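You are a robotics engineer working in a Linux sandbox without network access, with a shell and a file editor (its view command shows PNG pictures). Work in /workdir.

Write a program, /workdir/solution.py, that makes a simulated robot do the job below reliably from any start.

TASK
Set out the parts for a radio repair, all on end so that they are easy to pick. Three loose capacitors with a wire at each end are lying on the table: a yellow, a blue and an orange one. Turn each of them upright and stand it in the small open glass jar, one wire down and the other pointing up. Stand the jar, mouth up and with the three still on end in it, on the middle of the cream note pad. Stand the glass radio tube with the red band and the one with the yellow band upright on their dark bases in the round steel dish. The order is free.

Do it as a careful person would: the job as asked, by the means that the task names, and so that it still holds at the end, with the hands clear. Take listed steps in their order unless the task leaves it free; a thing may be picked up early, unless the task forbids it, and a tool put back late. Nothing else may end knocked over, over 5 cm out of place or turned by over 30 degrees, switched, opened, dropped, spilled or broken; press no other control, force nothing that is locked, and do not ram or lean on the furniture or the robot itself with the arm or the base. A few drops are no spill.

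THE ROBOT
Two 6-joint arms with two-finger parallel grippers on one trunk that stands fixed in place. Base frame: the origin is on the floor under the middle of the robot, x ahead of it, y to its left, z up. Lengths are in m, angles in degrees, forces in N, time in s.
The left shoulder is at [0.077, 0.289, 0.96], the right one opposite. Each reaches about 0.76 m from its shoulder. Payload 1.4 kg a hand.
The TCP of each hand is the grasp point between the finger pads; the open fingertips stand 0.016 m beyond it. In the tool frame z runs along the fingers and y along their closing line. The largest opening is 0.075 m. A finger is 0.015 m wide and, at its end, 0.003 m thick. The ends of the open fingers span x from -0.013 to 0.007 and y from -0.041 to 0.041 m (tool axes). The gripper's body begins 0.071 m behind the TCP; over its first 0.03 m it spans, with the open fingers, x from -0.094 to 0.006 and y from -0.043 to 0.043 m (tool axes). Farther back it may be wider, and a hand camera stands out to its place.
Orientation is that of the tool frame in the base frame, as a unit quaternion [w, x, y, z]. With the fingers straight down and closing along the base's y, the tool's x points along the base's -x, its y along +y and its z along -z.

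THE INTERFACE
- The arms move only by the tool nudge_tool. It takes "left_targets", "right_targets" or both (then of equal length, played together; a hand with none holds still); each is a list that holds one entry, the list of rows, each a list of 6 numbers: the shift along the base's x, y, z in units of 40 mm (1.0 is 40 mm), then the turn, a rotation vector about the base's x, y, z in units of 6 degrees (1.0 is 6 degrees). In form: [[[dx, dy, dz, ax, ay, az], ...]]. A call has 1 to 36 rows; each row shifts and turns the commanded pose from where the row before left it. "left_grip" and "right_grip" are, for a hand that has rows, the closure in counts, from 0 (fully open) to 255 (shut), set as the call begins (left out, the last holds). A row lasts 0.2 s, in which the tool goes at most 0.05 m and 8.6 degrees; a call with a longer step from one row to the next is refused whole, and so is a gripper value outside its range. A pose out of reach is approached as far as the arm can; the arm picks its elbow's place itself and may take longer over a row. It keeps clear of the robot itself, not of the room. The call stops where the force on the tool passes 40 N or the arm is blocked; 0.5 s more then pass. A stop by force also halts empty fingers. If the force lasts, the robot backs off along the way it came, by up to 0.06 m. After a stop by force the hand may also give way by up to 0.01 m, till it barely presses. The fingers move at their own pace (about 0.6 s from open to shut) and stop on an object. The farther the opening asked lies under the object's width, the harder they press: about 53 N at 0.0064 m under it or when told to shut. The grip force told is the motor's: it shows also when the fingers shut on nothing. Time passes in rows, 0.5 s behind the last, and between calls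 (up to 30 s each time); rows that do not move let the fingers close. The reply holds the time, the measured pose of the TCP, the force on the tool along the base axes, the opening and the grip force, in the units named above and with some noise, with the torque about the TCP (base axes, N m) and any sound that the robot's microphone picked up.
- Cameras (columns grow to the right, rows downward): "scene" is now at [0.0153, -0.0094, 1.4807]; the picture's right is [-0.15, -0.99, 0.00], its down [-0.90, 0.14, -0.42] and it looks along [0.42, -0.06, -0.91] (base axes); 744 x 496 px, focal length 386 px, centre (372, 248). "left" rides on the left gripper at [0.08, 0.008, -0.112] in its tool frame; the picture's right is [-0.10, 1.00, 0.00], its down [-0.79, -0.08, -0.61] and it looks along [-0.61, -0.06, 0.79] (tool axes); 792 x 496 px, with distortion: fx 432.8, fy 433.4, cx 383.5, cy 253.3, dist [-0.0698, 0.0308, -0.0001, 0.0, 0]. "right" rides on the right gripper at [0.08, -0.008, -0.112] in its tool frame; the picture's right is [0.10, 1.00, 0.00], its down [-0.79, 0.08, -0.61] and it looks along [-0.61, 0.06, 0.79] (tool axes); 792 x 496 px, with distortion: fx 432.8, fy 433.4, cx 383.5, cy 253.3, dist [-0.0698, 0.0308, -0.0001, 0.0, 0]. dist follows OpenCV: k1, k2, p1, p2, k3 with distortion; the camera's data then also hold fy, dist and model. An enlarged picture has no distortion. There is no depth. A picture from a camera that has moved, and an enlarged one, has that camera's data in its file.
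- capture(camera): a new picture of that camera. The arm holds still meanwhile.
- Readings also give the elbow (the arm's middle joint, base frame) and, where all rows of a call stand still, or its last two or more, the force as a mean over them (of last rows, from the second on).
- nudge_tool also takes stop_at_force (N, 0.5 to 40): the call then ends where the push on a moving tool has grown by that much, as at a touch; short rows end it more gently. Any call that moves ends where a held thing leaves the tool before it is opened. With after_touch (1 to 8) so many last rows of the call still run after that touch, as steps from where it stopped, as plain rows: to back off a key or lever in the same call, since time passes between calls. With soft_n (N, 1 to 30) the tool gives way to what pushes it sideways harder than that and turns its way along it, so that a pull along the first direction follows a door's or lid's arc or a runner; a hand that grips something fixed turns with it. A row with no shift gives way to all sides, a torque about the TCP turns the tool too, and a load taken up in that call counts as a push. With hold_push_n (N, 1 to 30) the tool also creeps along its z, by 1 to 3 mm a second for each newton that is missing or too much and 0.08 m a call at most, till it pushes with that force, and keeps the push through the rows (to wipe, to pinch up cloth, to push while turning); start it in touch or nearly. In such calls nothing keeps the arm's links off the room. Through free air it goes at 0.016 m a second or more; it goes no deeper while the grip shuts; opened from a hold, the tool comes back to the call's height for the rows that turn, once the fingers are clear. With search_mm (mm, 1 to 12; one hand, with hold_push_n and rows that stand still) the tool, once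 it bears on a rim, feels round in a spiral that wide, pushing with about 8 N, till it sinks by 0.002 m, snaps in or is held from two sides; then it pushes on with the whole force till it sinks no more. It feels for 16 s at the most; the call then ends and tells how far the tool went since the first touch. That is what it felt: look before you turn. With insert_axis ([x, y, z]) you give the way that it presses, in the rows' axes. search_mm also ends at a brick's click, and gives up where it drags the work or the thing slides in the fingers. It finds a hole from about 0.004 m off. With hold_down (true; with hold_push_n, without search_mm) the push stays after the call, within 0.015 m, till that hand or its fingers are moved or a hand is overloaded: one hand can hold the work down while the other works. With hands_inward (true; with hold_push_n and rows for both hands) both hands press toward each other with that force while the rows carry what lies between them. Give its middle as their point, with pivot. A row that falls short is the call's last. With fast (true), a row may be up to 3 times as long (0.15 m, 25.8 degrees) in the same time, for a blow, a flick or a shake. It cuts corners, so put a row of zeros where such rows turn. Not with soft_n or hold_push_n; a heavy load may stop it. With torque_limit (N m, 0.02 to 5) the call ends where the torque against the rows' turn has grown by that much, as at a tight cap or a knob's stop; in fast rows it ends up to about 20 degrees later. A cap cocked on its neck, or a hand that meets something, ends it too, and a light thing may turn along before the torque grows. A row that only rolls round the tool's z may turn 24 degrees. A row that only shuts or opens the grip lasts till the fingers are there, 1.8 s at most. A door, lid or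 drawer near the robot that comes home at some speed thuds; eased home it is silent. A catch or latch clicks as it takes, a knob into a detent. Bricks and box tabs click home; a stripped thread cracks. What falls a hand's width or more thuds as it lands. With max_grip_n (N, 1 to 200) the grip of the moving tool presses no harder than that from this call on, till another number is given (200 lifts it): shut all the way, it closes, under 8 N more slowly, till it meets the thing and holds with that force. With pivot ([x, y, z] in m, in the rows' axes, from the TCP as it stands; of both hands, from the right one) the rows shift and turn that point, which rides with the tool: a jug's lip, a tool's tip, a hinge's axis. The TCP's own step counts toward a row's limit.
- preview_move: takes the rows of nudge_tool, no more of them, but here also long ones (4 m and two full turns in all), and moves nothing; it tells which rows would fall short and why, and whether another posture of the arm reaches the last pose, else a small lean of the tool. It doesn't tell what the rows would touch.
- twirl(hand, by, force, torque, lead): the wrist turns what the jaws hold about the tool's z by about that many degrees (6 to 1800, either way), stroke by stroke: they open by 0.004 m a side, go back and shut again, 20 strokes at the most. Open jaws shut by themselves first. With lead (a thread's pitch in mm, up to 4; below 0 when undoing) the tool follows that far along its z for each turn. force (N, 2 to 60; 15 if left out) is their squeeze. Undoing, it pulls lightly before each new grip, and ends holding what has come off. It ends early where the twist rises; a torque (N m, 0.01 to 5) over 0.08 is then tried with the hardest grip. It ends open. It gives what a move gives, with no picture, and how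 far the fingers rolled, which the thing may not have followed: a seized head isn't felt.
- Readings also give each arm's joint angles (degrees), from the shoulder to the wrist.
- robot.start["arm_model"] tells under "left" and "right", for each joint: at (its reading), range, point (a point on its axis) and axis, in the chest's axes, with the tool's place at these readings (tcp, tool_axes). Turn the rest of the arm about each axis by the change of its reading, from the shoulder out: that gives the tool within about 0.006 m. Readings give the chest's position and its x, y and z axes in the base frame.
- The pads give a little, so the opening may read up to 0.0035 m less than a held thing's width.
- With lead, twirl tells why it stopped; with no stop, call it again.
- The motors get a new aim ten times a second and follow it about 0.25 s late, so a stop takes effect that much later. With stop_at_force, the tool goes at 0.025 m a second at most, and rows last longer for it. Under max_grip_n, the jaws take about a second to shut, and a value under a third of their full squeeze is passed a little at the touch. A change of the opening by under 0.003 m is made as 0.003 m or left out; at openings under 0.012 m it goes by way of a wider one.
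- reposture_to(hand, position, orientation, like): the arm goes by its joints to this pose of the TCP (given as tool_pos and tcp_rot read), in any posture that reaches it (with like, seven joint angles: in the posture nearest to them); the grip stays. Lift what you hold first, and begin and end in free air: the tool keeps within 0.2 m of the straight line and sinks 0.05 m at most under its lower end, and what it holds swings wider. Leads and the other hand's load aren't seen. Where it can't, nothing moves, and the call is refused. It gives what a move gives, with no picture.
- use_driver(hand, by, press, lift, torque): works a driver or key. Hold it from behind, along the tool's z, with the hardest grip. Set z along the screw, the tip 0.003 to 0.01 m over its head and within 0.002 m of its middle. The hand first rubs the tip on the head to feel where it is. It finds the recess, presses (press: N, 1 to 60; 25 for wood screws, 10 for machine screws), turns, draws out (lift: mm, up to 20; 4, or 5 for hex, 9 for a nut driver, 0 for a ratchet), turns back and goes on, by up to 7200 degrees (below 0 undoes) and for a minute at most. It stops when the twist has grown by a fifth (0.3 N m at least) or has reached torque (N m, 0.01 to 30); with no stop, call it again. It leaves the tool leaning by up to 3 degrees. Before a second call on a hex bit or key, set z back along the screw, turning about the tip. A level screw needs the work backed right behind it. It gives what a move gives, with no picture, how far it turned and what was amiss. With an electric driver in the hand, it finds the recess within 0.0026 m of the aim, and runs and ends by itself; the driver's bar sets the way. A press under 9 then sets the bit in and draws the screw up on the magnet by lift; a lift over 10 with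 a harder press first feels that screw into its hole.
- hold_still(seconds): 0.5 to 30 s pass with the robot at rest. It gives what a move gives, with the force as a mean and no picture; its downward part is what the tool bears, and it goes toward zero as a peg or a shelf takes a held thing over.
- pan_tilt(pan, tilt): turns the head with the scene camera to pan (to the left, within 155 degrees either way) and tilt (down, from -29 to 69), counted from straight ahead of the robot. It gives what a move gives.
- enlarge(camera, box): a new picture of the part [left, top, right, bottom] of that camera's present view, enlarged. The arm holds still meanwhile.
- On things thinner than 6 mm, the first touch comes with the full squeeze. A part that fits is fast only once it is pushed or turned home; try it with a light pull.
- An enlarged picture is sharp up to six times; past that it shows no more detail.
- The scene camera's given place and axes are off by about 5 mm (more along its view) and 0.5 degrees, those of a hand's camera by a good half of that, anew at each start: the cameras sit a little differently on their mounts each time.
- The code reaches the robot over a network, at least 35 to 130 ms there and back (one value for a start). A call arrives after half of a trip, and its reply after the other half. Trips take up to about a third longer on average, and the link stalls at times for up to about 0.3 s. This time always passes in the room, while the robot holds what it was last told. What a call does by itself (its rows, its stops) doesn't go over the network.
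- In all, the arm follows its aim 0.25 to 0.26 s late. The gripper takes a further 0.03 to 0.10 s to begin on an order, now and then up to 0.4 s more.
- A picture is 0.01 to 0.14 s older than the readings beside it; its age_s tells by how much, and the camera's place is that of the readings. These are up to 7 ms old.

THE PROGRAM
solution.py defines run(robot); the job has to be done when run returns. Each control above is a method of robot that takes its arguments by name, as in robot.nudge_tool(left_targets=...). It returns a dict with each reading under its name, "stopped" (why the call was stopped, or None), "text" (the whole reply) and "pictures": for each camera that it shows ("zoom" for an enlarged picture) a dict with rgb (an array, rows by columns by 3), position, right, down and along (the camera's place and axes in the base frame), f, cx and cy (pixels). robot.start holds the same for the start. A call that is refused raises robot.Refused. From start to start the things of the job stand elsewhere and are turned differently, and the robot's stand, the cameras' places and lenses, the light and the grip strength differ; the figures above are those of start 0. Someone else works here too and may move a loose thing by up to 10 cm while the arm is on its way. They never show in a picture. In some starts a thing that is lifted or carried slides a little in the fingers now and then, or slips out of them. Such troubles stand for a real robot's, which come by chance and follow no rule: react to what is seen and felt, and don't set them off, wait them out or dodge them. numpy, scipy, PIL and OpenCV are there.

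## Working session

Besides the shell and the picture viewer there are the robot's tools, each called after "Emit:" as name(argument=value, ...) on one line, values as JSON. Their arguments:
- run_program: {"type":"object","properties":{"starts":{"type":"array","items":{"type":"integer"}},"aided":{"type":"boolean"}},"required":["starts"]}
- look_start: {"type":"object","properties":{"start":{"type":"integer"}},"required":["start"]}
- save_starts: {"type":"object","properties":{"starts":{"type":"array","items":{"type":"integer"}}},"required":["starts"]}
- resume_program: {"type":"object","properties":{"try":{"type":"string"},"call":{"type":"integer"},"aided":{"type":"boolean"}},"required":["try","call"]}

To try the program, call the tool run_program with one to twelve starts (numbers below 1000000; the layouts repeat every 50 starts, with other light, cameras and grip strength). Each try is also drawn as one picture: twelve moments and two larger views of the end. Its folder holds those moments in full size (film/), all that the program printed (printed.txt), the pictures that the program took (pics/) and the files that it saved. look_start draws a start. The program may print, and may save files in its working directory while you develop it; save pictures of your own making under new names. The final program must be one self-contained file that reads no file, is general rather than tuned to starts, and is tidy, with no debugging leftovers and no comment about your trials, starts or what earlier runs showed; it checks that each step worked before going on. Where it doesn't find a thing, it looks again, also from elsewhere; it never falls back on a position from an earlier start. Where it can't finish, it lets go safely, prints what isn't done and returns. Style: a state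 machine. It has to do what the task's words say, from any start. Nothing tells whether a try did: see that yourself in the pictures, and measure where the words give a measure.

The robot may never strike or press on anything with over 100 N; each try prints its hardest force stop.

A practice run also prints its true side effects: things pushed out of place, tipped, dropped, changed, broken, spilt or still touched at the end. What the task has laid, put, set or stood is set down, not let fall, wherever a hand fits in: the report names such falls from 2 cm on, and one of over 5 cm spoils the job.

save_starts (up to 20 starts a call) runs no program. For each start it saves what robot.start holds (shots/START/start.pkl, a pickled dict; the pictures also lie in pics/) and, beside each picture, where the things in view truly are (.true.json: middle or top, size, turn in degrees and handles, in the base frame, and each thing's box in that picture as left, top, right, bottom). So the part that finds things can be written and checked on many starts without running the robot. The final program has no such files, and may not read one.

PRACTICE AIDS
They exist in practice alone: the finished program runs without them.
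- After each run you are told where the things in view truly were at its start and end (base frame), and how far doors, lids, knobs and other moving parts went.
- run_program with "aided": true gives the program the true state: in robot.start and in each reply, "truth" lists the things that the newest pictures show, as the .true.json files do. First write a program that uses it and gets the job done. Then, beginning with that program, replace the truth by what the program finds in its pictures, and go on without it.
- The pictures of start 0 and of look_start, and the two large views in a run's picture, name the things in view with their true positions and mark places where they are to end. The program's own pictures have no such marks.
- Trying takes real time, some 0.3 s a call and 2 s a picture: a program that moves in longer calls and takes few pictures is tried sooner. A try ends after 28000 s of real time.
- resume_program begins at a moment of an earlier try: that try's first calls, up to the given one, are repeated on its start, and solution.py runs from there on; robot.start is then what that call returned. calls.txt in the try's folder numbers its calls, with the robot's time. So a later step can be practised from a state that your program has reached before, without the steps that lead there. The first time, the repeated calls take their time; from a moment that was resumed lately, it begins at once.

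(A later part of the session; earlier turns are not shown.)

View /workdir/lay_a.png

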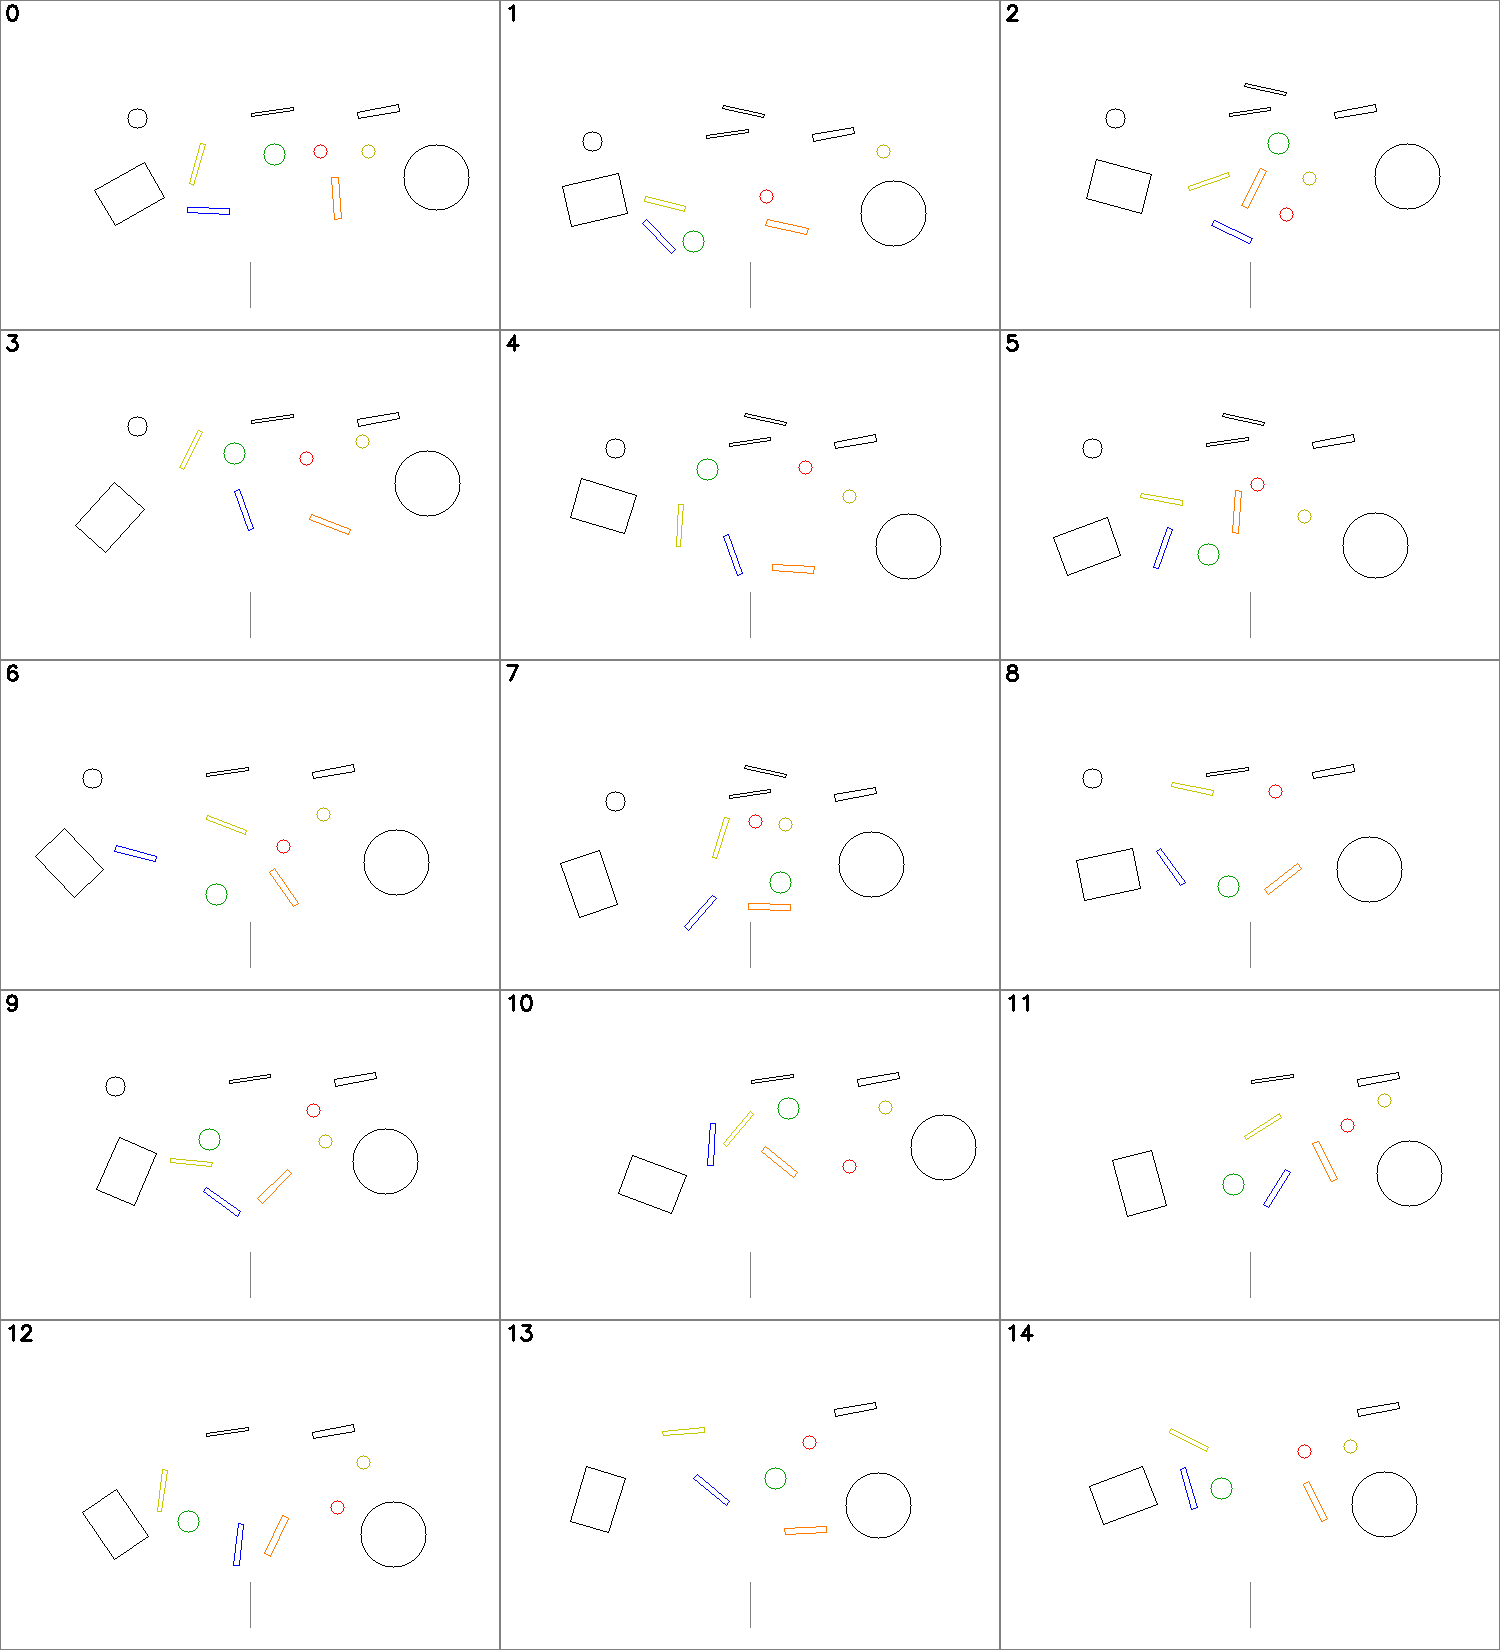

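```bash
cd /workdir; cat > chk1.py <<'E'
import json, pickle, numpy as np, cv2
from scipy.optimize import least_squares
from scipy.spatial.transform import Rotation as Ro
def proj(p,pos,R,P):
    q=(P-pos)@R
    x=q[:,0]/q[:,2];y=q[:,1]/q[:,2]
    if 'dist' in p:
        r2=x*x+y*y;k=1+p['dist'][0]*r2+p['dist'][1]*r2*r2; x=x*k;y=y*k
    return np.c_[p['cx']+p['f']*x,p['cy']+p.get('fy',p['f'])*y]
for s in range(30):
    st=pickle.load(open(f'shots/{s}/start.pkl','rb'))
    out=''
    for c in ['scene','left','right']:
        p=st['pictures'][c]; R=np.c_[p['right'],p['down'],p['along']]
        d=json.load(open(f'shots/{s}/pics/000_{c}.true.json'))
        e=[]
        for t in d['things']:
            if 'box' in t and ('capac' in t['name'] or 'resis' in t['name']):
                b=t['box']; u=proj(p,p['position'],R,np.array([t['centre']]))[0]
                e.append(np.round(np.array([(b[0]+b[2])/2,(b[1]+b[3])/2])-u).astype(int).tolist())
        out+=f' {c}:{e}'
    print(s,out)
E
python3 chk1.py
python3 -c "
import cv2,numpy as np
ims=[cv2.imread(f'/workdir/shots/{s}/pics/000_scene.png') for s in [2,4,7,8,14,27]]
cv2.imwrite('/workdir/v.png',np.vstack([np.hstack(ims[i*2:i*2+2]) for i in range(3)]))"
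```

```text
0  scene:[[2, 2], [1, 2], [2, 2], [-1, 2]] left:[[-6, 2], [-9, 13], [0, 1], [12, 9]] right:[[10, -41], [-1, -27], [10, -41], [8, -21]]
1  scene:[[5, 3], [2, -1], [5, 1]] left:[[-7, -5], [-8, -4], [-18, -3], [-5, -3], [-19, -3], [-1, -3]] right:[[-1, -21], [-9, -15], [-4, -17], [-4, -14], [-23, -18]]
2  scene:[[5, 1], [4, 2], [5, 1], [9, 2], [-1, 2], [3, 1]] left:[[-9, 4], [-2, -6], [-4, 6], [-4, 9], [-1, 10]] right:[[21, -11], [38, -23], [26, -8], [25, -6], [15, -7]]
3  scene:[[4, 0], [4, 0], [3, 0]] left:[[-11, 25], [-35, 11], [-19, 18]] right:[[-2, -8], [-5, 0], [6, -11], [-8, 0], [-18, -4]]
4  scene:[[4, 2], [3, 2], [4, 5]] left:[[-23, 12], [-22, 4], [-25, 21], [-54, 13], [-21, 21], [-12, 23]] right:[[10, 15], [9, 18], [13, 17], [5, 20], [-11, 20]]
5  scene:[[1, 4], [1, 3]] left:[[0, -17], [-8, -19], [-4, -12], [15, -15], [-7, -13]] right:[[1, -8], [8, -31], [-6, -9], [-3, -17], [-13, -17]]
6  scene:[[1, 0], [0, 1], [2, 1], [-2, 0], [-1, 0]] left:[[-26, -6], [-17, -3], [-17, -6]] right:[[13, -13], [10, -11], [15, -8]]
7  scene:[[-4, 1], [-5, 0], [-6, 0]] left:[[13, 4], [11, 10], [12, 9], [20, 12], [3, 11], [21, 14]] right:[[25, -17], [15, -9], [21, -12], [19, -5], [11, -9]]
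8  scene:[[3, 0], [2, 1], [-1, 0]] left:[[2, 12]] right:[[-20, -7], [-11, -3], [-9, -1], [-30, -5]]
9  scene:[[1, 4], [-1, 3], [0, 2]] left:[[-10, -14], [-13, -17], [-9, -10], [-8, -11]] right:[[-27, -5], [-17, -6], [-28, -7], [-13, -7]]
10  scene:[[2, 4], [3, 0], [2, -1], [-2, 0], [2, 0]] left:[[-4, -21], [29, -16], [-2, -16], [-9, -15]] right:[[-10, -18], [-11, -15], [2, -22], [-7, -10]]
11  scene:[[-5, 0], [-4, 1], [-3, -1], [-10, -1]] left:[[-48, -25], [-30, -8], [-30, -7]] right:[[27, 12], [8, 16], [2, 16], [-13, 26]]
12  scene:[[0, 4], [0, -1]] left:[[-6, -4], [-7, -5], [-14, 12], [-6, -5]] right:[[13, -13], [11, -9], [18, -12], [14, -6]]
13  scene:[[2, 5], [0, 3], [1, 2], [0, 2]] left:[[16, -8]] right:[[-3, -44], [-13, -22], [5, -46], [11, -16]]
14  scene:[[2, 0], [1, -3], [1, -1], [-2, -3]] left:[[25, 3], [88, 30], [64, 14]] right:[[35, -9], [17, -2], [31, -3], [23, 2]]
15  scene:[[-1, -2], [0, -2], [0, -3], [-1, -3]] left:[[19, -9], [19, -5], [16, 1], [19, -6], [18, -6]] right:[[7, -15], [3, -6], [10, -13], [7, -1], [2, -7]]
16  scene:[[1, 0], [1, 1], [1, 1], [-4, 0]] left:[[-26, -3], [-23, -14], [-21, 0], [-22, 0]] right:[[20, 3], [11, 7], [13, 15], [4, 10]]
17  scene:[[-2, 0], [-4, 0]] left:[[11, -8], [10, -9], [8, -10], [10, -10], [11, -11]] right:[[6, 14], [9, 9], [4, 11], [15, 6], [-25, 11], [-3, 8]]
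18  scene:[[-1, 0], [0, -1], [-3, 0], [-2, -2]] left:[[10, 14], [14, 16]] right:[[1, -18], [-4, -13], [5, -5]]
19  scene:[[1, 1], [1, 0], [-1, 1]] left:[[-1, 0], [-6, 1]] right:[[6, -8], [7, -18]]
20  scene:[[7, 0], [7, 0], [7, -1], [6, 0], [8, 0]] left:[[-7, -11], [-13, -6], [-4, -8], [-2, -6], [6, -5]] right:[[-18, 9], [-16, 10], [-31, 13], [-16, 15], [-16, 14]]
21  scene:[[1, 3], [2, 3], [3, 3]] left:[[10, -14], [11, -8], [0, -14], [12, -14], [12, -15]] right:[[12, 6], [-7, 6], [9, -5], [-6, 4]]
22  scene:[[-1, 1], [-1, 1], [-1, 1], [-2, 2]] left:[[32, 16], [49, 25], [31, 10], [38, 14]] right:[[15, 17], [24, 5], [17, 17]]
23  scene:[[-3, 0], [-3, 0], [-3, -1], [-5, -1], [-4, -1]] left:[[-4, 14], [-4, 17], [-6, 19]] right:[[-11, -25], [-11, -16], [0, -25], [1, -14]]
24  scene:[[-9, -1], [-3, -1], [1, -3], [-8, -1]] left:[[-14, -6], [-8, 10], [-7, -2], [2, 4], [3, 5]] right:[[12, 16], [-12, 18], [10, 20], [-12, 14]]
25  scene:[[3, 1], [3, -1], [1, 0], [1, -2]] left:[[9, 21], [-12, 1]] right:[[-15, -19], [-17, -29], [-19, -32]]
26  scene:[[-3, 3], [-2, 4], [-3, 3]] left:[[-30, -35], [-27, -32], [-28, -35], [-30, -35]] right:[[9, 15], [9, 14], [7, 17], [3, 12]]
27  scene:[[4, 2], [4, -3]] left:[[6, -28], [-3, -23], [4, -19], [5, -20], [5, -18], [12, -21]] right:[[29, -10], [19, -9], [31, -2], [-10, -2], [12, -5], [10, -4]]
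28  scene:[[1, 1], [-1, 1], [1, 2], [-2, 1]] left:[[42, 14], [9, -2], [58, 9]] right:[[0, -14], [-4, -9], [-1, -16], [4, -11]]
29  scene:[[-1, 1], [0, 1], [-1, 0]] left:[[12, -3], [13, -1], [13, -3], [13, -4]] right:[[-4, 23], [-3, 30], [3, 43]]
```

View /workdir/v.png

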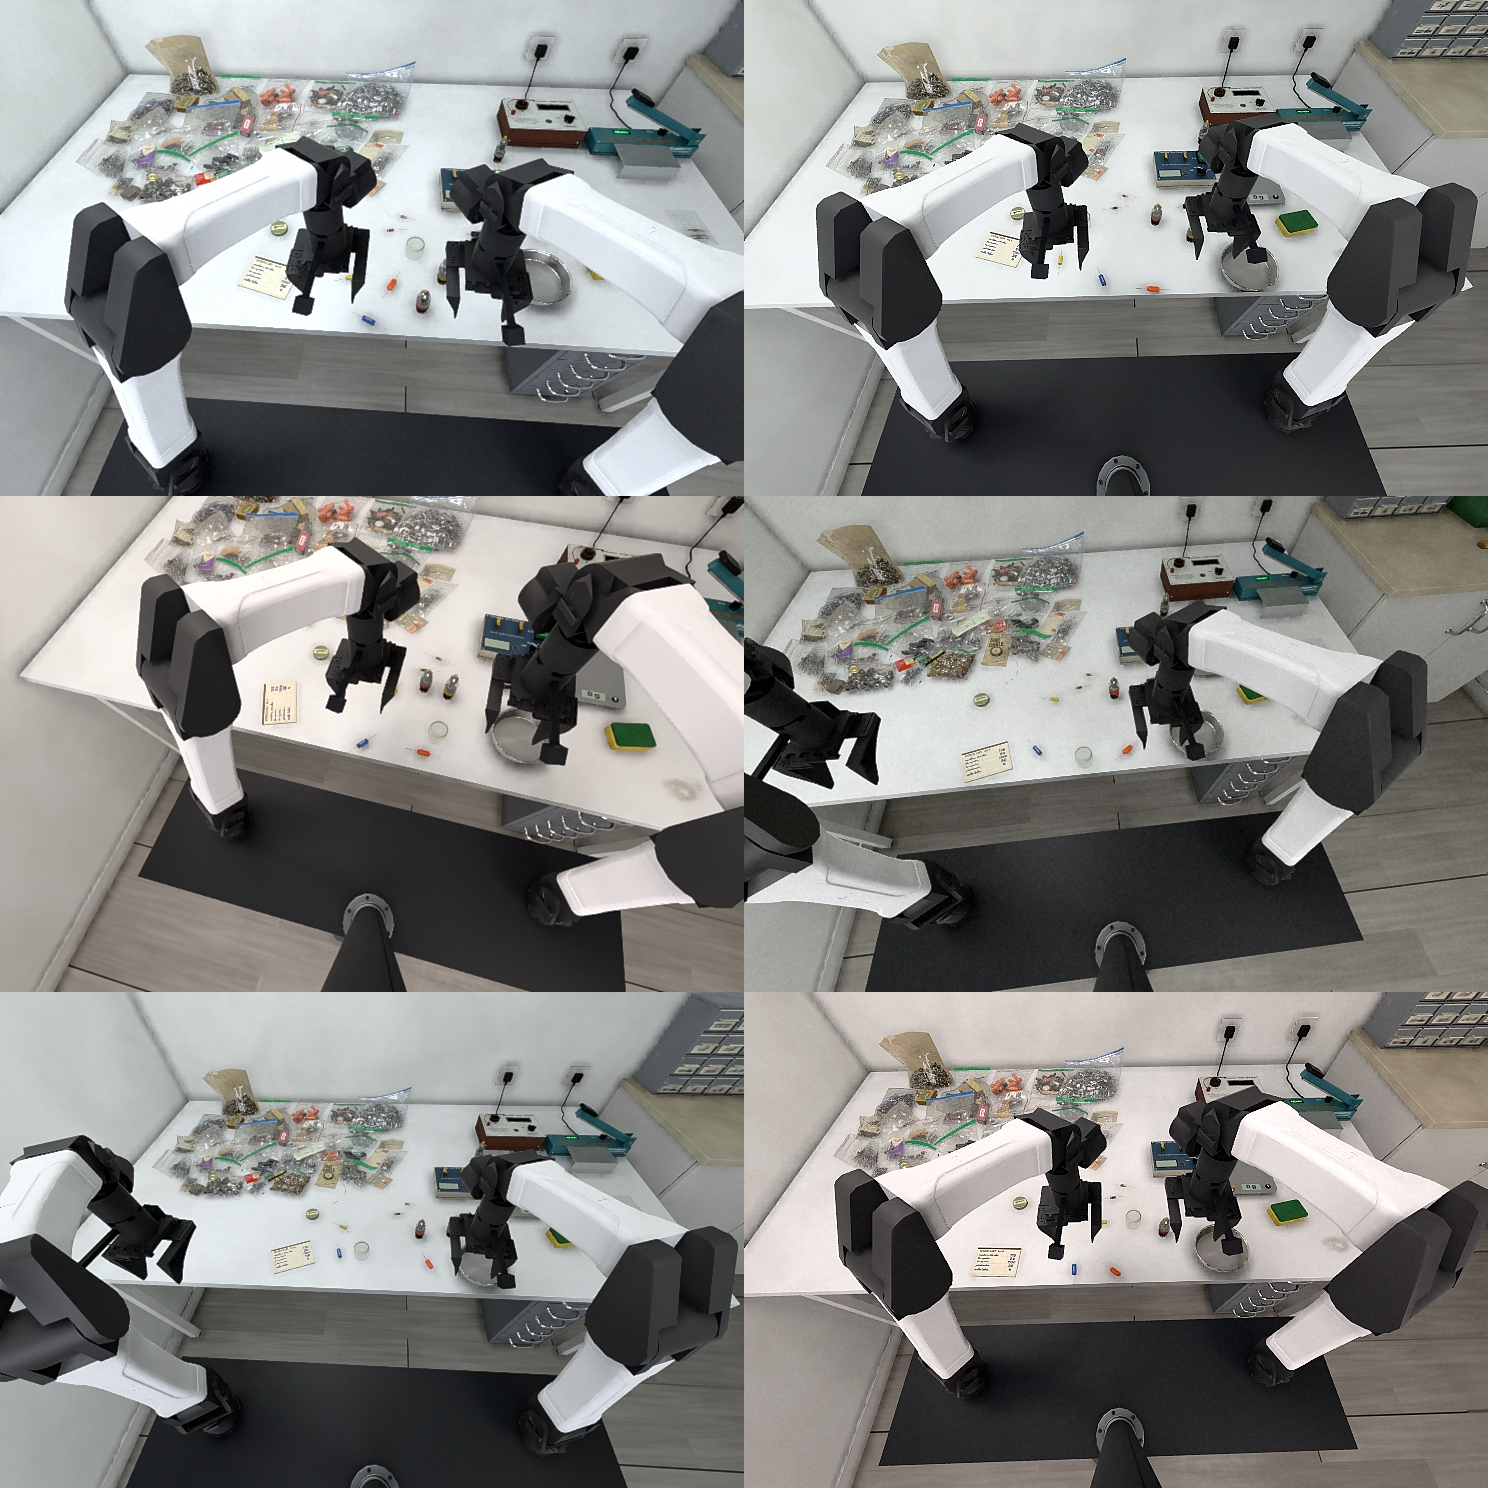

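```bash
mkdir -p /workdir/dev; cd /workdir; cat > dev/base.py <<'E'
import numpy as np, cv2, pickle
from scipy.spatial.transform import Rotation as Rot
def rv(v): return Rot.from_rotvec(v).as_matrix()
def logr(R): return Rot.from_matrix(R).as_rotvec()
def q2R(q): return Rot.from_quat([q[1],q[2],q[3],q[0]]).as_matrix()
DOWN=np.diag([-1.,1.,-1.])
def orient(az,tilt=0,lean=0):
    # az: heading of the tool's -x side; tilt>0: fingers point towards the heading
    return rv([0,0,np.radians(az)])@rv([np.radians(lean),0,0])@rv([0,-np.radians(tilt),0])@DOWN
class Arm:
    def __init__(s,start,side):
        m=start['arm_model'][side]; k=[0,1,3,4,5,6]; s.k=k; s.side=side
        s.at=np.radians(np.array(m['at'])[k]); s.rng=np.radians(np.array(m['range'])[k])
        s.pt=np.array(m['point'])[k]+np.array([0,0,.96]); ax=np.array(m['axis'])[k]; s.ax=ax/np.linalg.norm(ax,axis=1)[:,None]
        s.tcp=np.array(m['tcp'])+np.array([0,0,.96]); s.R=Rot.from_matrix(np.array(m['tool_axes']).T).as_matrix()
    def fk(s,q,jac=False):
        R=np.eye(3);t=np.zeros(3);A=[];P=[]
        for i in range(6):
            A.append(R@s.ax[i]);P.append(R@s.pt[i]+t)
            Ri=cv2.Rodrigues(s.ax[i]*(q[i]-s.at[i]))[0]
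            t=t+R@(s.pt[i]-Ri@s.pt[i]);R=R@Ri
        p=R@s.tcp+t
        if jac:
            A=np.array(A);P=np.array(P)
            return p,R@s.R,np.vstack([np.cross(A,p-P).T,A.T])
        return p,R@s.R
    def ik(s,p,R,q0=None):
        q=s.at.copy() if q0 is None else q0.copy()
        for it in range(60):
            pp,RR,J=s.fk(q,True)
            e=np.r_[p-pp,logr(R@RR.T)]
            if np.abs(e).max()<1e-5: return q
            d=J.T@np.linalg.solve(J@J.T+1e-4*np.eye(6),e)
            d*=min(1,.4/np.abs(d).max())
            q=np.clip(q+d,s.rng[:,0]+.03,s.rng[:,1]-.03)
        return None
class Bot:
    def __init__(s,robot):
        s.r=robot; s.last=robot.start; s.arm={h:Arm(robot.start,h) for h in('left','right')}; s.log=[]
    def pose(s,h): return np.array(s.last[h+'_tool_pos']),q2R(s.last[h+'_tcp_rot'])
    def q(s,h): return np.radians(np.array(s.last[h+'_joint angles'])[[0,1,3,4,5,6]])
    def call(s,name,**k):
        r=getattr(s.r,name)(**k)
        if 'left_tool_pos' in r: s.last=r
        s.log.append((name,k,r))
        return r
    def rows(s,poses):
        return [list(np.r_[(b[0]-a[0])/.04,np.degrees(logr(b[1]@a[1].T))/6]) for a,b in zip(poses[:-1],poses[1:])]
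    def play(s,h,rows,**k):
        for i in range(0,len(rows),36):
            r=s.call('nudge_tool',**{h+'_targets':[[[float(x) for x in w] for w in rows[i:i+36]]]},**k)
            if r['stopped']: print('stopped',r['stopped']); break
        return r
    def line(s,h,p,R,step=.025,**k):
        p0,R0=s.pose(h); w=logr(R@R0.T)
        n=int(max(1,np.ceil(np.linalg.norm(p-p0)/step),np.ceil(np.degrees(np.linalg.norm(w))/6)))
        return s.play(h,s.rows([(p0+(p-p0)*t,rv(w*t)@R0) for t in np.linspace(0,1,n+1)]),**k)
    def joint(s,h,p,R,**k):
        a=s.arm[h]; q0=s.q(h); q1=a.ik(np.array(p),R,q0)
        if q1 is None: q1=a.ik(np.array(p),R)
        if q1 is None: print('no ik',h,p); return None
        n=2
        while True:
            rows=s.rows([a.fk(q0+(q1-q0)*t) for t in np.linspace(0,1,n+1)]); w=np.array(rows)
            if np.linalg.norm(w[:,:3],axis=1).max()<.9 and np.linalg.norm(w[:,3:],axis=1).max()<1.2: break
            n+=1
        return s.play(h,rows,**k)
    def err(s,h,p,R):
        pp,RR=s.pose(h); return np.round((pp-p)*1e3,1),np.round(np.degrees(logr(RR@R.T)),1)
    def save(s,name='log.pkl'): pickle.dump((s.r.start,s.log),open(name,'wb'))
def project(pic,P):
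    R=np.c_[pic['right'],pic['down'],pic['along']]; q=(np.atleast_2d(P)-pic['position'])@R
    x=q[:,0]/q[:,2];y=q[:,1]/q[:,2]
    if pic.get('dist') is not None:
        r2=x*x+y*y;k=1+pic['dist'][0]*r2+pic['dist'][1]*r2*r2; x=x*k;y=y*k
    return np.c_[pic['cx']+pic['f']*x,pic['cy']+pic.get('fy',pic['f'])*y]
E
cat dev/base.py > solution.py; cat >> solution.py <<'E'
def run(robot):
    import os,time
    print(os.getcwd(), os.listdir('.'), os.path.exists('/workdir/dev/base.py'), os.cpu_count())
    b=Bot(robot)
    T={t['name']:t for t in (robot.start['truth']['things'] if isinstance(robot.start['truth'],dict) else robot.start['truth'])}
    for h,sg in(('left',1),('right',-1)):
        p=np.array([.24,.5*sg,1.0]);R=orient(40*sg)
        r=b.joint(h,p,R); print(h,b.err(h,p,R)); print(r['text']); print(r.keys(), r['pictures'].keys())
    r=b.call('pan_tilt',pan=0,tilt=58); print(r['text'],r['pictures'].keys())
    r=b.call('capture',camera='scene'); print(r['text'], r.keys()); pic=r['pictures']['scene']
    for n in ['small glass jar','dipped film capacitor','six-volt radio tube','steel parts dish']:
        u=project(pic,T[n]['centre'])[0]
        r=b.call('enlarge',camera='scene',box=[int(u[0]-62),int(u[1]-41),int(u[0]+62),int(u[1]+41)])
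        print(r['text'],{k:(v if k!='rgb' else v.shape) for k,v in r['pictures']['zoom'].items()})
    print(r.get('truth'))
    # close looks
    for h,n,az,tilt,back in [('right','six-volt radio tube',20,45,.08),('right','dipped film capacitor',4,20,.08),('left','small glass jar',-36,45,.09),('left','electrolytic capacitor',-30,10,.06)]:
        R=orient(az,tilt); p=np.array(T[n]['centre'])-R[:,2]*back+np.array([0,0,.02])
        b.joint(h,p+[0,0,.08],R); b.line(h,p,R); print(n,b.err(h,p,R),b.last[h+'_contact_force'])
        b.call('capture',camera=h)
        b.line(h,p+[0,0,.08],R); print(n,b.err(h,p+[0,0,.08],R),b.last[h+'_contact_force'])
        if n=='dipped film capacitor': b.joint(h,[.24,-.5,1.],orient(-40))
    for g in (100,180,215,255):
        r=b.play('left',[[0]*6]*3,left_grip=g); print(g,r['left_width'],r['left_gripper_force'])
    b.call('capture',camera='left')
    b.save()
E
```

```text
(no output)
```

Emit:
run_program(starts=[0], aided=true)

```text
start 0: the program ran to its end; ended at 38 s after 30 calls; force stops 0; side effects: none; picture: runs/004_start0/film.png
truly, at the start (base frame, m): electrolytic capacitor middle [0.415, 0.092, 0.766], turned 88.0 degrees; nut jar top [0.541, -0.055, 0.764], turned 9.0 degrees; dipped film capacitor middle [0.443, -0.192, 0.767], turned -176.0 degrees; polyester capacitor middle [0.518, 0.117, 0.765], turned -16.0 degrees; small glass jar middle [0.541, -0.055, 0.786], turned 9.0 degrees; stock list pad middle [0.452, 0.267, 0.762], turned -60.0 degrees; six-volt radio tube middle [0.546, -0.156, 0.802], turned -133.0 degrees; four-volt radio tube middle [0.546, -0.263, 0.807], turned -24.0 degrees; steel parts dish middle [0.49, -0.414, 0.781], turned 124.0 degrees; old paper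 capacitor middle [0.635, -0.285, 0.768], turned -80.0 degrees; jar lid middle [0.62, 0.25, 0.766], turned -90.0 degrees; large carbon resistor middle [0.635, -0.05, 0.764], turned -82.0 degrees
truly, at the end (base frame, m): electrolytic capacitor middle [0.415, 0.092, 0.766], turned 88.0 degrees; nut jar top [0.464, -0.085, 0.764], turned 9.0 degrees; dipped film capacitor middle [0.443, -0.192, 0.767], turned -176.0 degrees; polyester capacitor middle [0.518, 0.117, 0.765], turned -16.0 degrees; small glass jar middle [0.464, -0.085, 0.786], turned 9.0 degrees; stock list pad middle [0.452, 0.267, 0.762], turned -60.0 degrees; six-volt radio tube middle [0.546, -0.156, 0.802], turned -133.0 degrees; dish top [0.49, -0.414, 0.774], turned 124.0 degrees; four-volt radio tube middle [0.546, -0.263, 0.807], turned -24.0 degrees; jar lid middle [0.62, 0.25, 0.766], turned -90.0 degrees; large carbon resistor middle [0.635, -0.05, 0.764], turned -82.0 degrees; steel parts dish middle [0.49, -0.414, 0.781], turned 124.0 degrees; film resistor middle [0.685, -0.085, 0.764], turned -102.0 degrees; dial cord middle [0.751, 0.164, 0.761]; sponge middle [0.55, -0.59, 0.776]; short end of the dial cord middle [0.79, 0.205, 0.764]
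truly, parts that move: tester test key slides from 0 (shut) to 2 (open) mm: -0 at the start, -0 to -0 on the way, -0 at the end; tester range dial turns from 0 (shut) to 120 (open) degrees: 0 at the start, 0 to 0 on the way, 0 at the end; left sprung contact slides from 0 (shut) to 1 (open) mm: -0 at the start, -0 to -0 on the way, -0 at the end
5.296e-01]), 'along': array([ 5.296e-01, -1.000e-04, -8.482e-01]), 'f': 2318.5, 'cx': -756.0, 'cy': 308.0, 'age_s': 0.117, 'rgb': (496, 744, 3)}
[{'name': 'electrolytic capacitor', 'centre': [0.415, 0.092, 0.766], 'size': [0.093, 0.012, 0.013], 'yaw': 88.0, 'tilt': 0, 'foot_top_z': [0.76, 0.773]}, {'name': 'nut jar', 'top': [0.541, -0.055, 0.764], 'size': [0.032, 0.032], 'yaw': 9.0}, {'name': 'dipped film capacitor', 'centre': [0.443, -0.192, 0.767], 'size': [0.093, 0.014, 0.015], 'yaw': -176.0, 'tilt': 0, 'foot_top_z': [0.76, 0.775]}, {'name': 'polyester capacitor', 'centre': [0.518, 0.117, 0.765], 'size': [0.093, 0.01, 0.011], 'yaw': -16.0, 'tilt': 0, 'foot_top_z': [0.76, 0.771]}, {'name': 'small glass jar', 'centre': [0.541, -0.055, 0.786], 'size': [0.049, 0.049, 0.052], 'yaw': 9.0, 'tilt': 0, 'foot_top_z': [0.76, 0.812]}, {'name': 'stock list pad', 'centre': [0.452, 0.267, 0.762], 'size': [0.127, 0.09, 0.004], 'yaw': -60.0, 'tilt': 0, 'foot_top_z': [0.76, 0.764]}, {'name': 'six-volt radio tube', 'centre': [0.546, -0.156, 0.802], 'size': [0.032, 0.032, 0.085], 'yaw': -133.0, 'tilt': 0, 'foot_top_z': [0.76, 0.845]}, {'name': 'dish', 'top': [0.49, -0.414, 0.774], 'size': [0.094, 0.094], 'yaw': 124.0}, {'name': 'four-volt radio tube', 'centre': [0.546, -0.263, 0.807], 'size': [0.032, 0.032, 0.095], 'yaw': -24.0, 'tilt': 0, 'foot_top_z': [0.76, 0.855]}, {'name': 'steel parts dish', 'centre': [0.49, -0.414, 0.781], 'size': [0.15,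 0.146, 0.042], 'yaw': 124.0, 'tilt': 0, 'foot_top_z': [0.76, 0.802]}, {'name': 'sponge', 'centre': [0.55, -0.59, 0.776], 'corners': [[0.588, -0.628, 0.763], [0.57, -0.54, 0.763], [0.511, -0.552, 0.763], [0.53, -0.64, 0.789]], 'top_z': 0.792}]
six-volt radio tube (array([4.2, 1.1, 6.1]), array([ 0.4, -0.6,  0.4])) [1.3, -0.8, 2.8]
six-volt radio tube (array([ -1.5,   1.4, -11.8]), array([-0.4,  0.7, -0.2])) [-4.3, -1.5, -3.1]
dipped film capacitor (array([ 2.2, -0.5,  4.5]), array([ 0. , -0.2, -0.3])) [-1.5, -0.7, 1.7]
dipped film capacitor (array([ -1.2,  -2.7, -10.7]), array([-0.4,  0.7, -0.1])) [-1.4, 0.1, -2.6]
small glass jar (array([ 5. , -4. ,  4.1]), array([-0.6, -0.6, -0.2])) [-0.1, -0.9, 2.6]
small glass jar (array([ -3.9,   3.7, -14. ]), array([ 0.8,  1.1, -0. ])) [-2.3, 2.0, -3.2]
electrolytic capacitor (array([ 2.1, -1.5,  0.9]), array([-0.1, -0.4,  0.2])) [-5.9, 2.6, -0.3]
electrolytic capacitor (array([-3.5,  3.6, -9.8]), array([1.1, 1.5, 0.2])) [-1.6, 1.7, -2.9]
100 0.0461 0.0
180 0.022 0.1
215 0.012 0.0
255 0.0 41.1
```

```bash
cd /workdir; ls runs/004_start0 runs/004_start0/pics runs/004_start0/film; head -c 4200 runs/004_start0/printed.txt; cat runs/004_start0/calls.txt | cut -c1-150 | head -12
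```

```text
runs/004_start0:
calls.txt
film
film.png
log.pkl
pics
printed.txt
solution.py

runs/004_start0/film:
00_0s.png
01_6s.png
02_6s.png
03_7s.png
04_12s.png
05_17s.png
06_17s.png
07_26s.png
08_31s.png
09_36s.png
10_36s.png
11_38s.png

runs/004_start0/pics:
000_left.json
000_left.png
000_right.json
000_right.png
000_scene.json
000_scene.png
005_scene.json
005_scene.png
006_zoom.json
006_zoom.png
007_zoom.json
007_zoom.png
008_zoom.json
008_zoom.png
009_zoom.json
009_zoom.png
013_right.json
013_right.png
017_right.json
017_right.png
024_left.json
024_left.png
029_left.json
029_left.png
036_left.json
036_left.png
/workdir/runs/004_start0 ['.link', 'solution.py', 'printed.txt', 'pics'] True 2
left (array([ 1.9,  0.4, -2.9]), array([0.2, 0.2, 0.3]))
t: 3.4
left_tool_pos: [0.2419, 0.5004, 0.9971]
left_tcp_rot: [-0.001, -0.345, 0.939, 0.002]
left_contact_force: [4.6, 3.2, 3.1]
left_torque: [0.02, 0.0, 0.07]
left_width: 0.075
left_gripper_force: 0.1
left_joint angles: [-46.5, 9.3, 0.0, 90.6, 80.1, 90.3, -6.2]
left_elbow: [0.1029, 0.3458, 1.221]
right_tool_pos: [0.3036, -0.2479, 0.968]
right_tcp_rot: [-0.006, -0.001, 1.0, 0.003]
right_contact_force: [0.1, -0.7, 0.3]
right_torque: [0.0, -0.02, -0.03]
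right_width: 0.075
right_gripper_force: 0.0
right_joint angles: [10.0, 5.0, 0.0, 102.2, 73.4, 89.5, 9.9]
right_elbow: [0.1021, -0.2929, 1.223]
left joints allow a turn about the tool's z of: [110.0, -130.0]
chest position: [-0.0002, 0.0, 0.96]
chest axes: [[1.0, 0.0, 0.0], [0.0, 1.0, 0.0], [0.0, 0.0, 1.0]]
head pan, tilt: [-8.8, 65.1]
dict_keys(['stopped', 'text', 't', 'left_tool_pos', 'left_tcp_rot', 'left_contact_force', 'left_torque', 'left_width', 'left_gripper_force', 'left_joint angles', 'left_elbow', 'right_tool_pos', 'right_tcp_rot', 'right_contact_force', 'right_torque', 'right_width', 'right_gripper_force', 'right_joint angles', 'right_elbow', "left joints allow a turn about the tool's z of", 'chest position', 'chest axes', 'head pan, tilt', 'truth', 'pictures']) dict_keys([])
right (array([-1.8,  1. ,  1. ]), array([-0.6, -0. ,  0.1]))
t: 5.6
left_tool_pos: [0.2418, 0.5001, 0.9971]
left_tcp_rot: [-0.002, -0.345, 0.939, 0.002]
left_contact_force: [3.0, 3.2, 1.7]
left_torque: [0.0, -0.04, 0.04]
left_width: 0.075
left_gripper_force: 0.0
left_joint angles: [-46.5, 9.3, 0.0, 90.6, 80.1, 90.3, -6.2]
left_elbow: [0.1031, 0.346, 1.2201]
right_tool_pos: [0.2382, -0.499, 1.001]
right_tcp_rot: [0.002, 0.341, 0.94, -0.005]
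right_contact_force: [-2.1, 3.9, -3.3]
right_torque: [-0.07, -0.05, -0.09]
right_width: 0.075
right_gripper_force: 0.0
right_joint angles: [-46.8, 8.2, 0.0, 90.9, 80.4, 90.3, -6.9]
right_elbow: [0.0988, -0.3421, 1.221]
right joints allow a turn about the tool's z of: [130.0, -110.0]
chest position: [-0.0002, 0.0, 0.96]
chest axes: [[1.0, 0.0, 0.0], [0.0, 1.0, 0.0], [0.0, 0.0, 1.0]]
head pan, tilt: [-8.8, 65.1]
dict_keys(['stopped', 'text', 't', 'left_tool_pos', 'left_tcp_rot', 'left_contact_force', 'left_torque', 'left_width', 'left_gripper_force', 'left_joint angles', 'left_elbow', 'right_tool_pos', 'right_tcp_rot', 'right_contact_force', 'right_torque', 'right_width', 'right_gripper_force', 'right_joint angles', 'right_elbow', "right joints allow a turn about the tool's z of", 'chest position', 'chest axes', 'head pan, tilt', 'truth', 'pictures']) dict_keys([])
t: 6.7
left_tool_pos: [0.2418, 0.5001, 0.9971]
left_tcp_rot: [-0.002, -0.345, 0.939, 0.002]
left_contact_force: [1.1, 1.9, 1.5]
left_torque: [0.07, -0.03, 0.03]
left_width: 0.075
left_gripper_force: 0.0
left_joint angles: [-46.5, 9.3, 0.0, 90.6, 80.1, 90.3, -6.2]
left_elbow: [0.1027, 0.346, 1.221]
right_tool_pos: [0.2378, -0.4994, 1.001]
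right_tcp_rot: [0.002, 0.343, 0.939, -0.004]
right_contact_force: [-2.4, 2.0, -2.1]
right_torque: [-0.02, 0.02, -0.03]
right_width: 0.075
right_gripper_force: 0.1
right_joint angles: [-47.0, 8.2, 0.0, 91.0, 80.4, 90.2, -6.9]
right_elbow: [0.0988, -0.3421, 1.221]
chest position: [-0.0002, 0.0, 0.96]
chest axes: [[1.0, 0.0, 0.0], [0.0, 1.0, 0.0], [0.0, 0.0, 1.0]]
head pan, tilt: [0.0, 58.0] dict_keys([])
taken dict_keys(['stopped', 'text', 'taken', 'truth', 'pictures'])
6.00 times; it has an f, cx and cy of its own {'position': array([ 0.0248, -0.    ,  1.4889]), 'right': array([-1.e-04, -1.e+00,  0.e+00]), 'down': array([-8.483e-01,  1.000e-04, -5.296e-01]), 'along': array([ 5.296e-01, -1.000e-04, -8.483e-01]), 'f': 2318.5, 'cx': 228.0, 'cy': 428.0, 'age_s': 0.09, 'rgb': (496, 744, 3)}
6.00 times; it has an f, cx and cy of its own {'position': array([ 0.0248, -0.    ,  1.4889]), 'right': array([-1.e-04, -1.e+00,  0.e+00]), 'down': array([-8.483e-01,  1.000e-04, -5.296e-01]), 'along': array([ 5.296e-01, -1.000e-04, -8.483e-01]), 'f': 2318.5, 'cx': -156.0, 'cy': 176.0, 'age_s': 0.116, 'rgb': (496, 744, 3)}
6.00 times; it has an f, cx a1 3.4 s nudge_tool
2 5.6 s nudge_tool
3 6.7 s pan_tilt
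4 6.8 s capture
5 6.8 s enlarge
6 6.9 s enlarge
7 6.9 s enlarge
8 7.0 s enlarge
9 10.5 s nudge_tool
10 11.9 s nudge_tool
11 11.9 s capture
12 13.1 s nudge_tool
```

View /workdir/runs/004_start0/film.png

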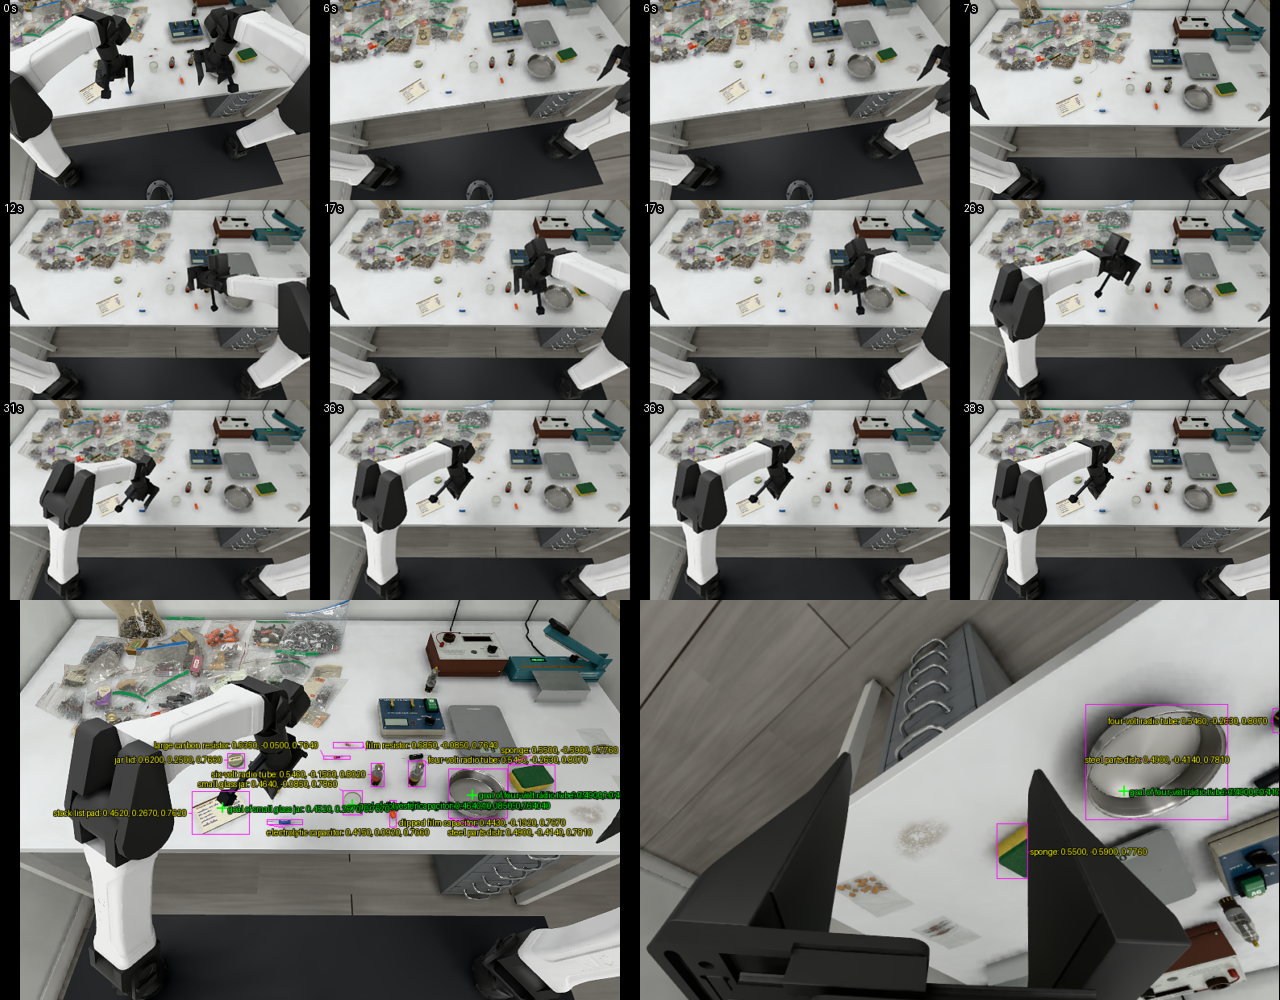

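```bash
cd /workdir; cat > dev/mont.py <<'E'
import sys,cv2,numpy as np
# usage: mont.py cols scale files...
cols=int(sys.argv[1]); sc=float(sys.argv[2]); fs=sys.argv[3:]
ims=[cv2.imread(f) for f in fs]
ims=[cv2.resize(i,None,fx=sc,fy=sc,interpolation=cv2.INTER_AREA if sc<1 else cv2.INTER_CUBIC) for i in ims]
H=max(i.shape[0] for i in ims);W=max(i.shape[1] for i in ims)
rows=(len(ims)+cols-1)//cols
o=np.zeros((rows*H,cols*W,3),np.uint8)
for k,(i,f) in enumerate(zip(ims,fs)):
    cv2.putText(i,f.split('/')[-1][:-4],(4,14),0,.5,(255,0,255),1)
    o[k//cols*H:k//cols*H+i.shape[0],k%cols*W:k%cols*W+i.shape[1]]=i
cv2.imwrite('/workdir/v.png',o)
E
cd runs/004_start0/pics; python3 /workdir/dev/mont.py 2 1 006_zoom.png 007_zoom.png 009_zoom.png 005_scene.png; cp /workdir/v.png /workdir/v1.png;  python3 /workdir/dev/mont.py 2 1 013_right.png 017_right.png 024_left.png 029_left.png 036_left.png
```

```text
(no output)
```

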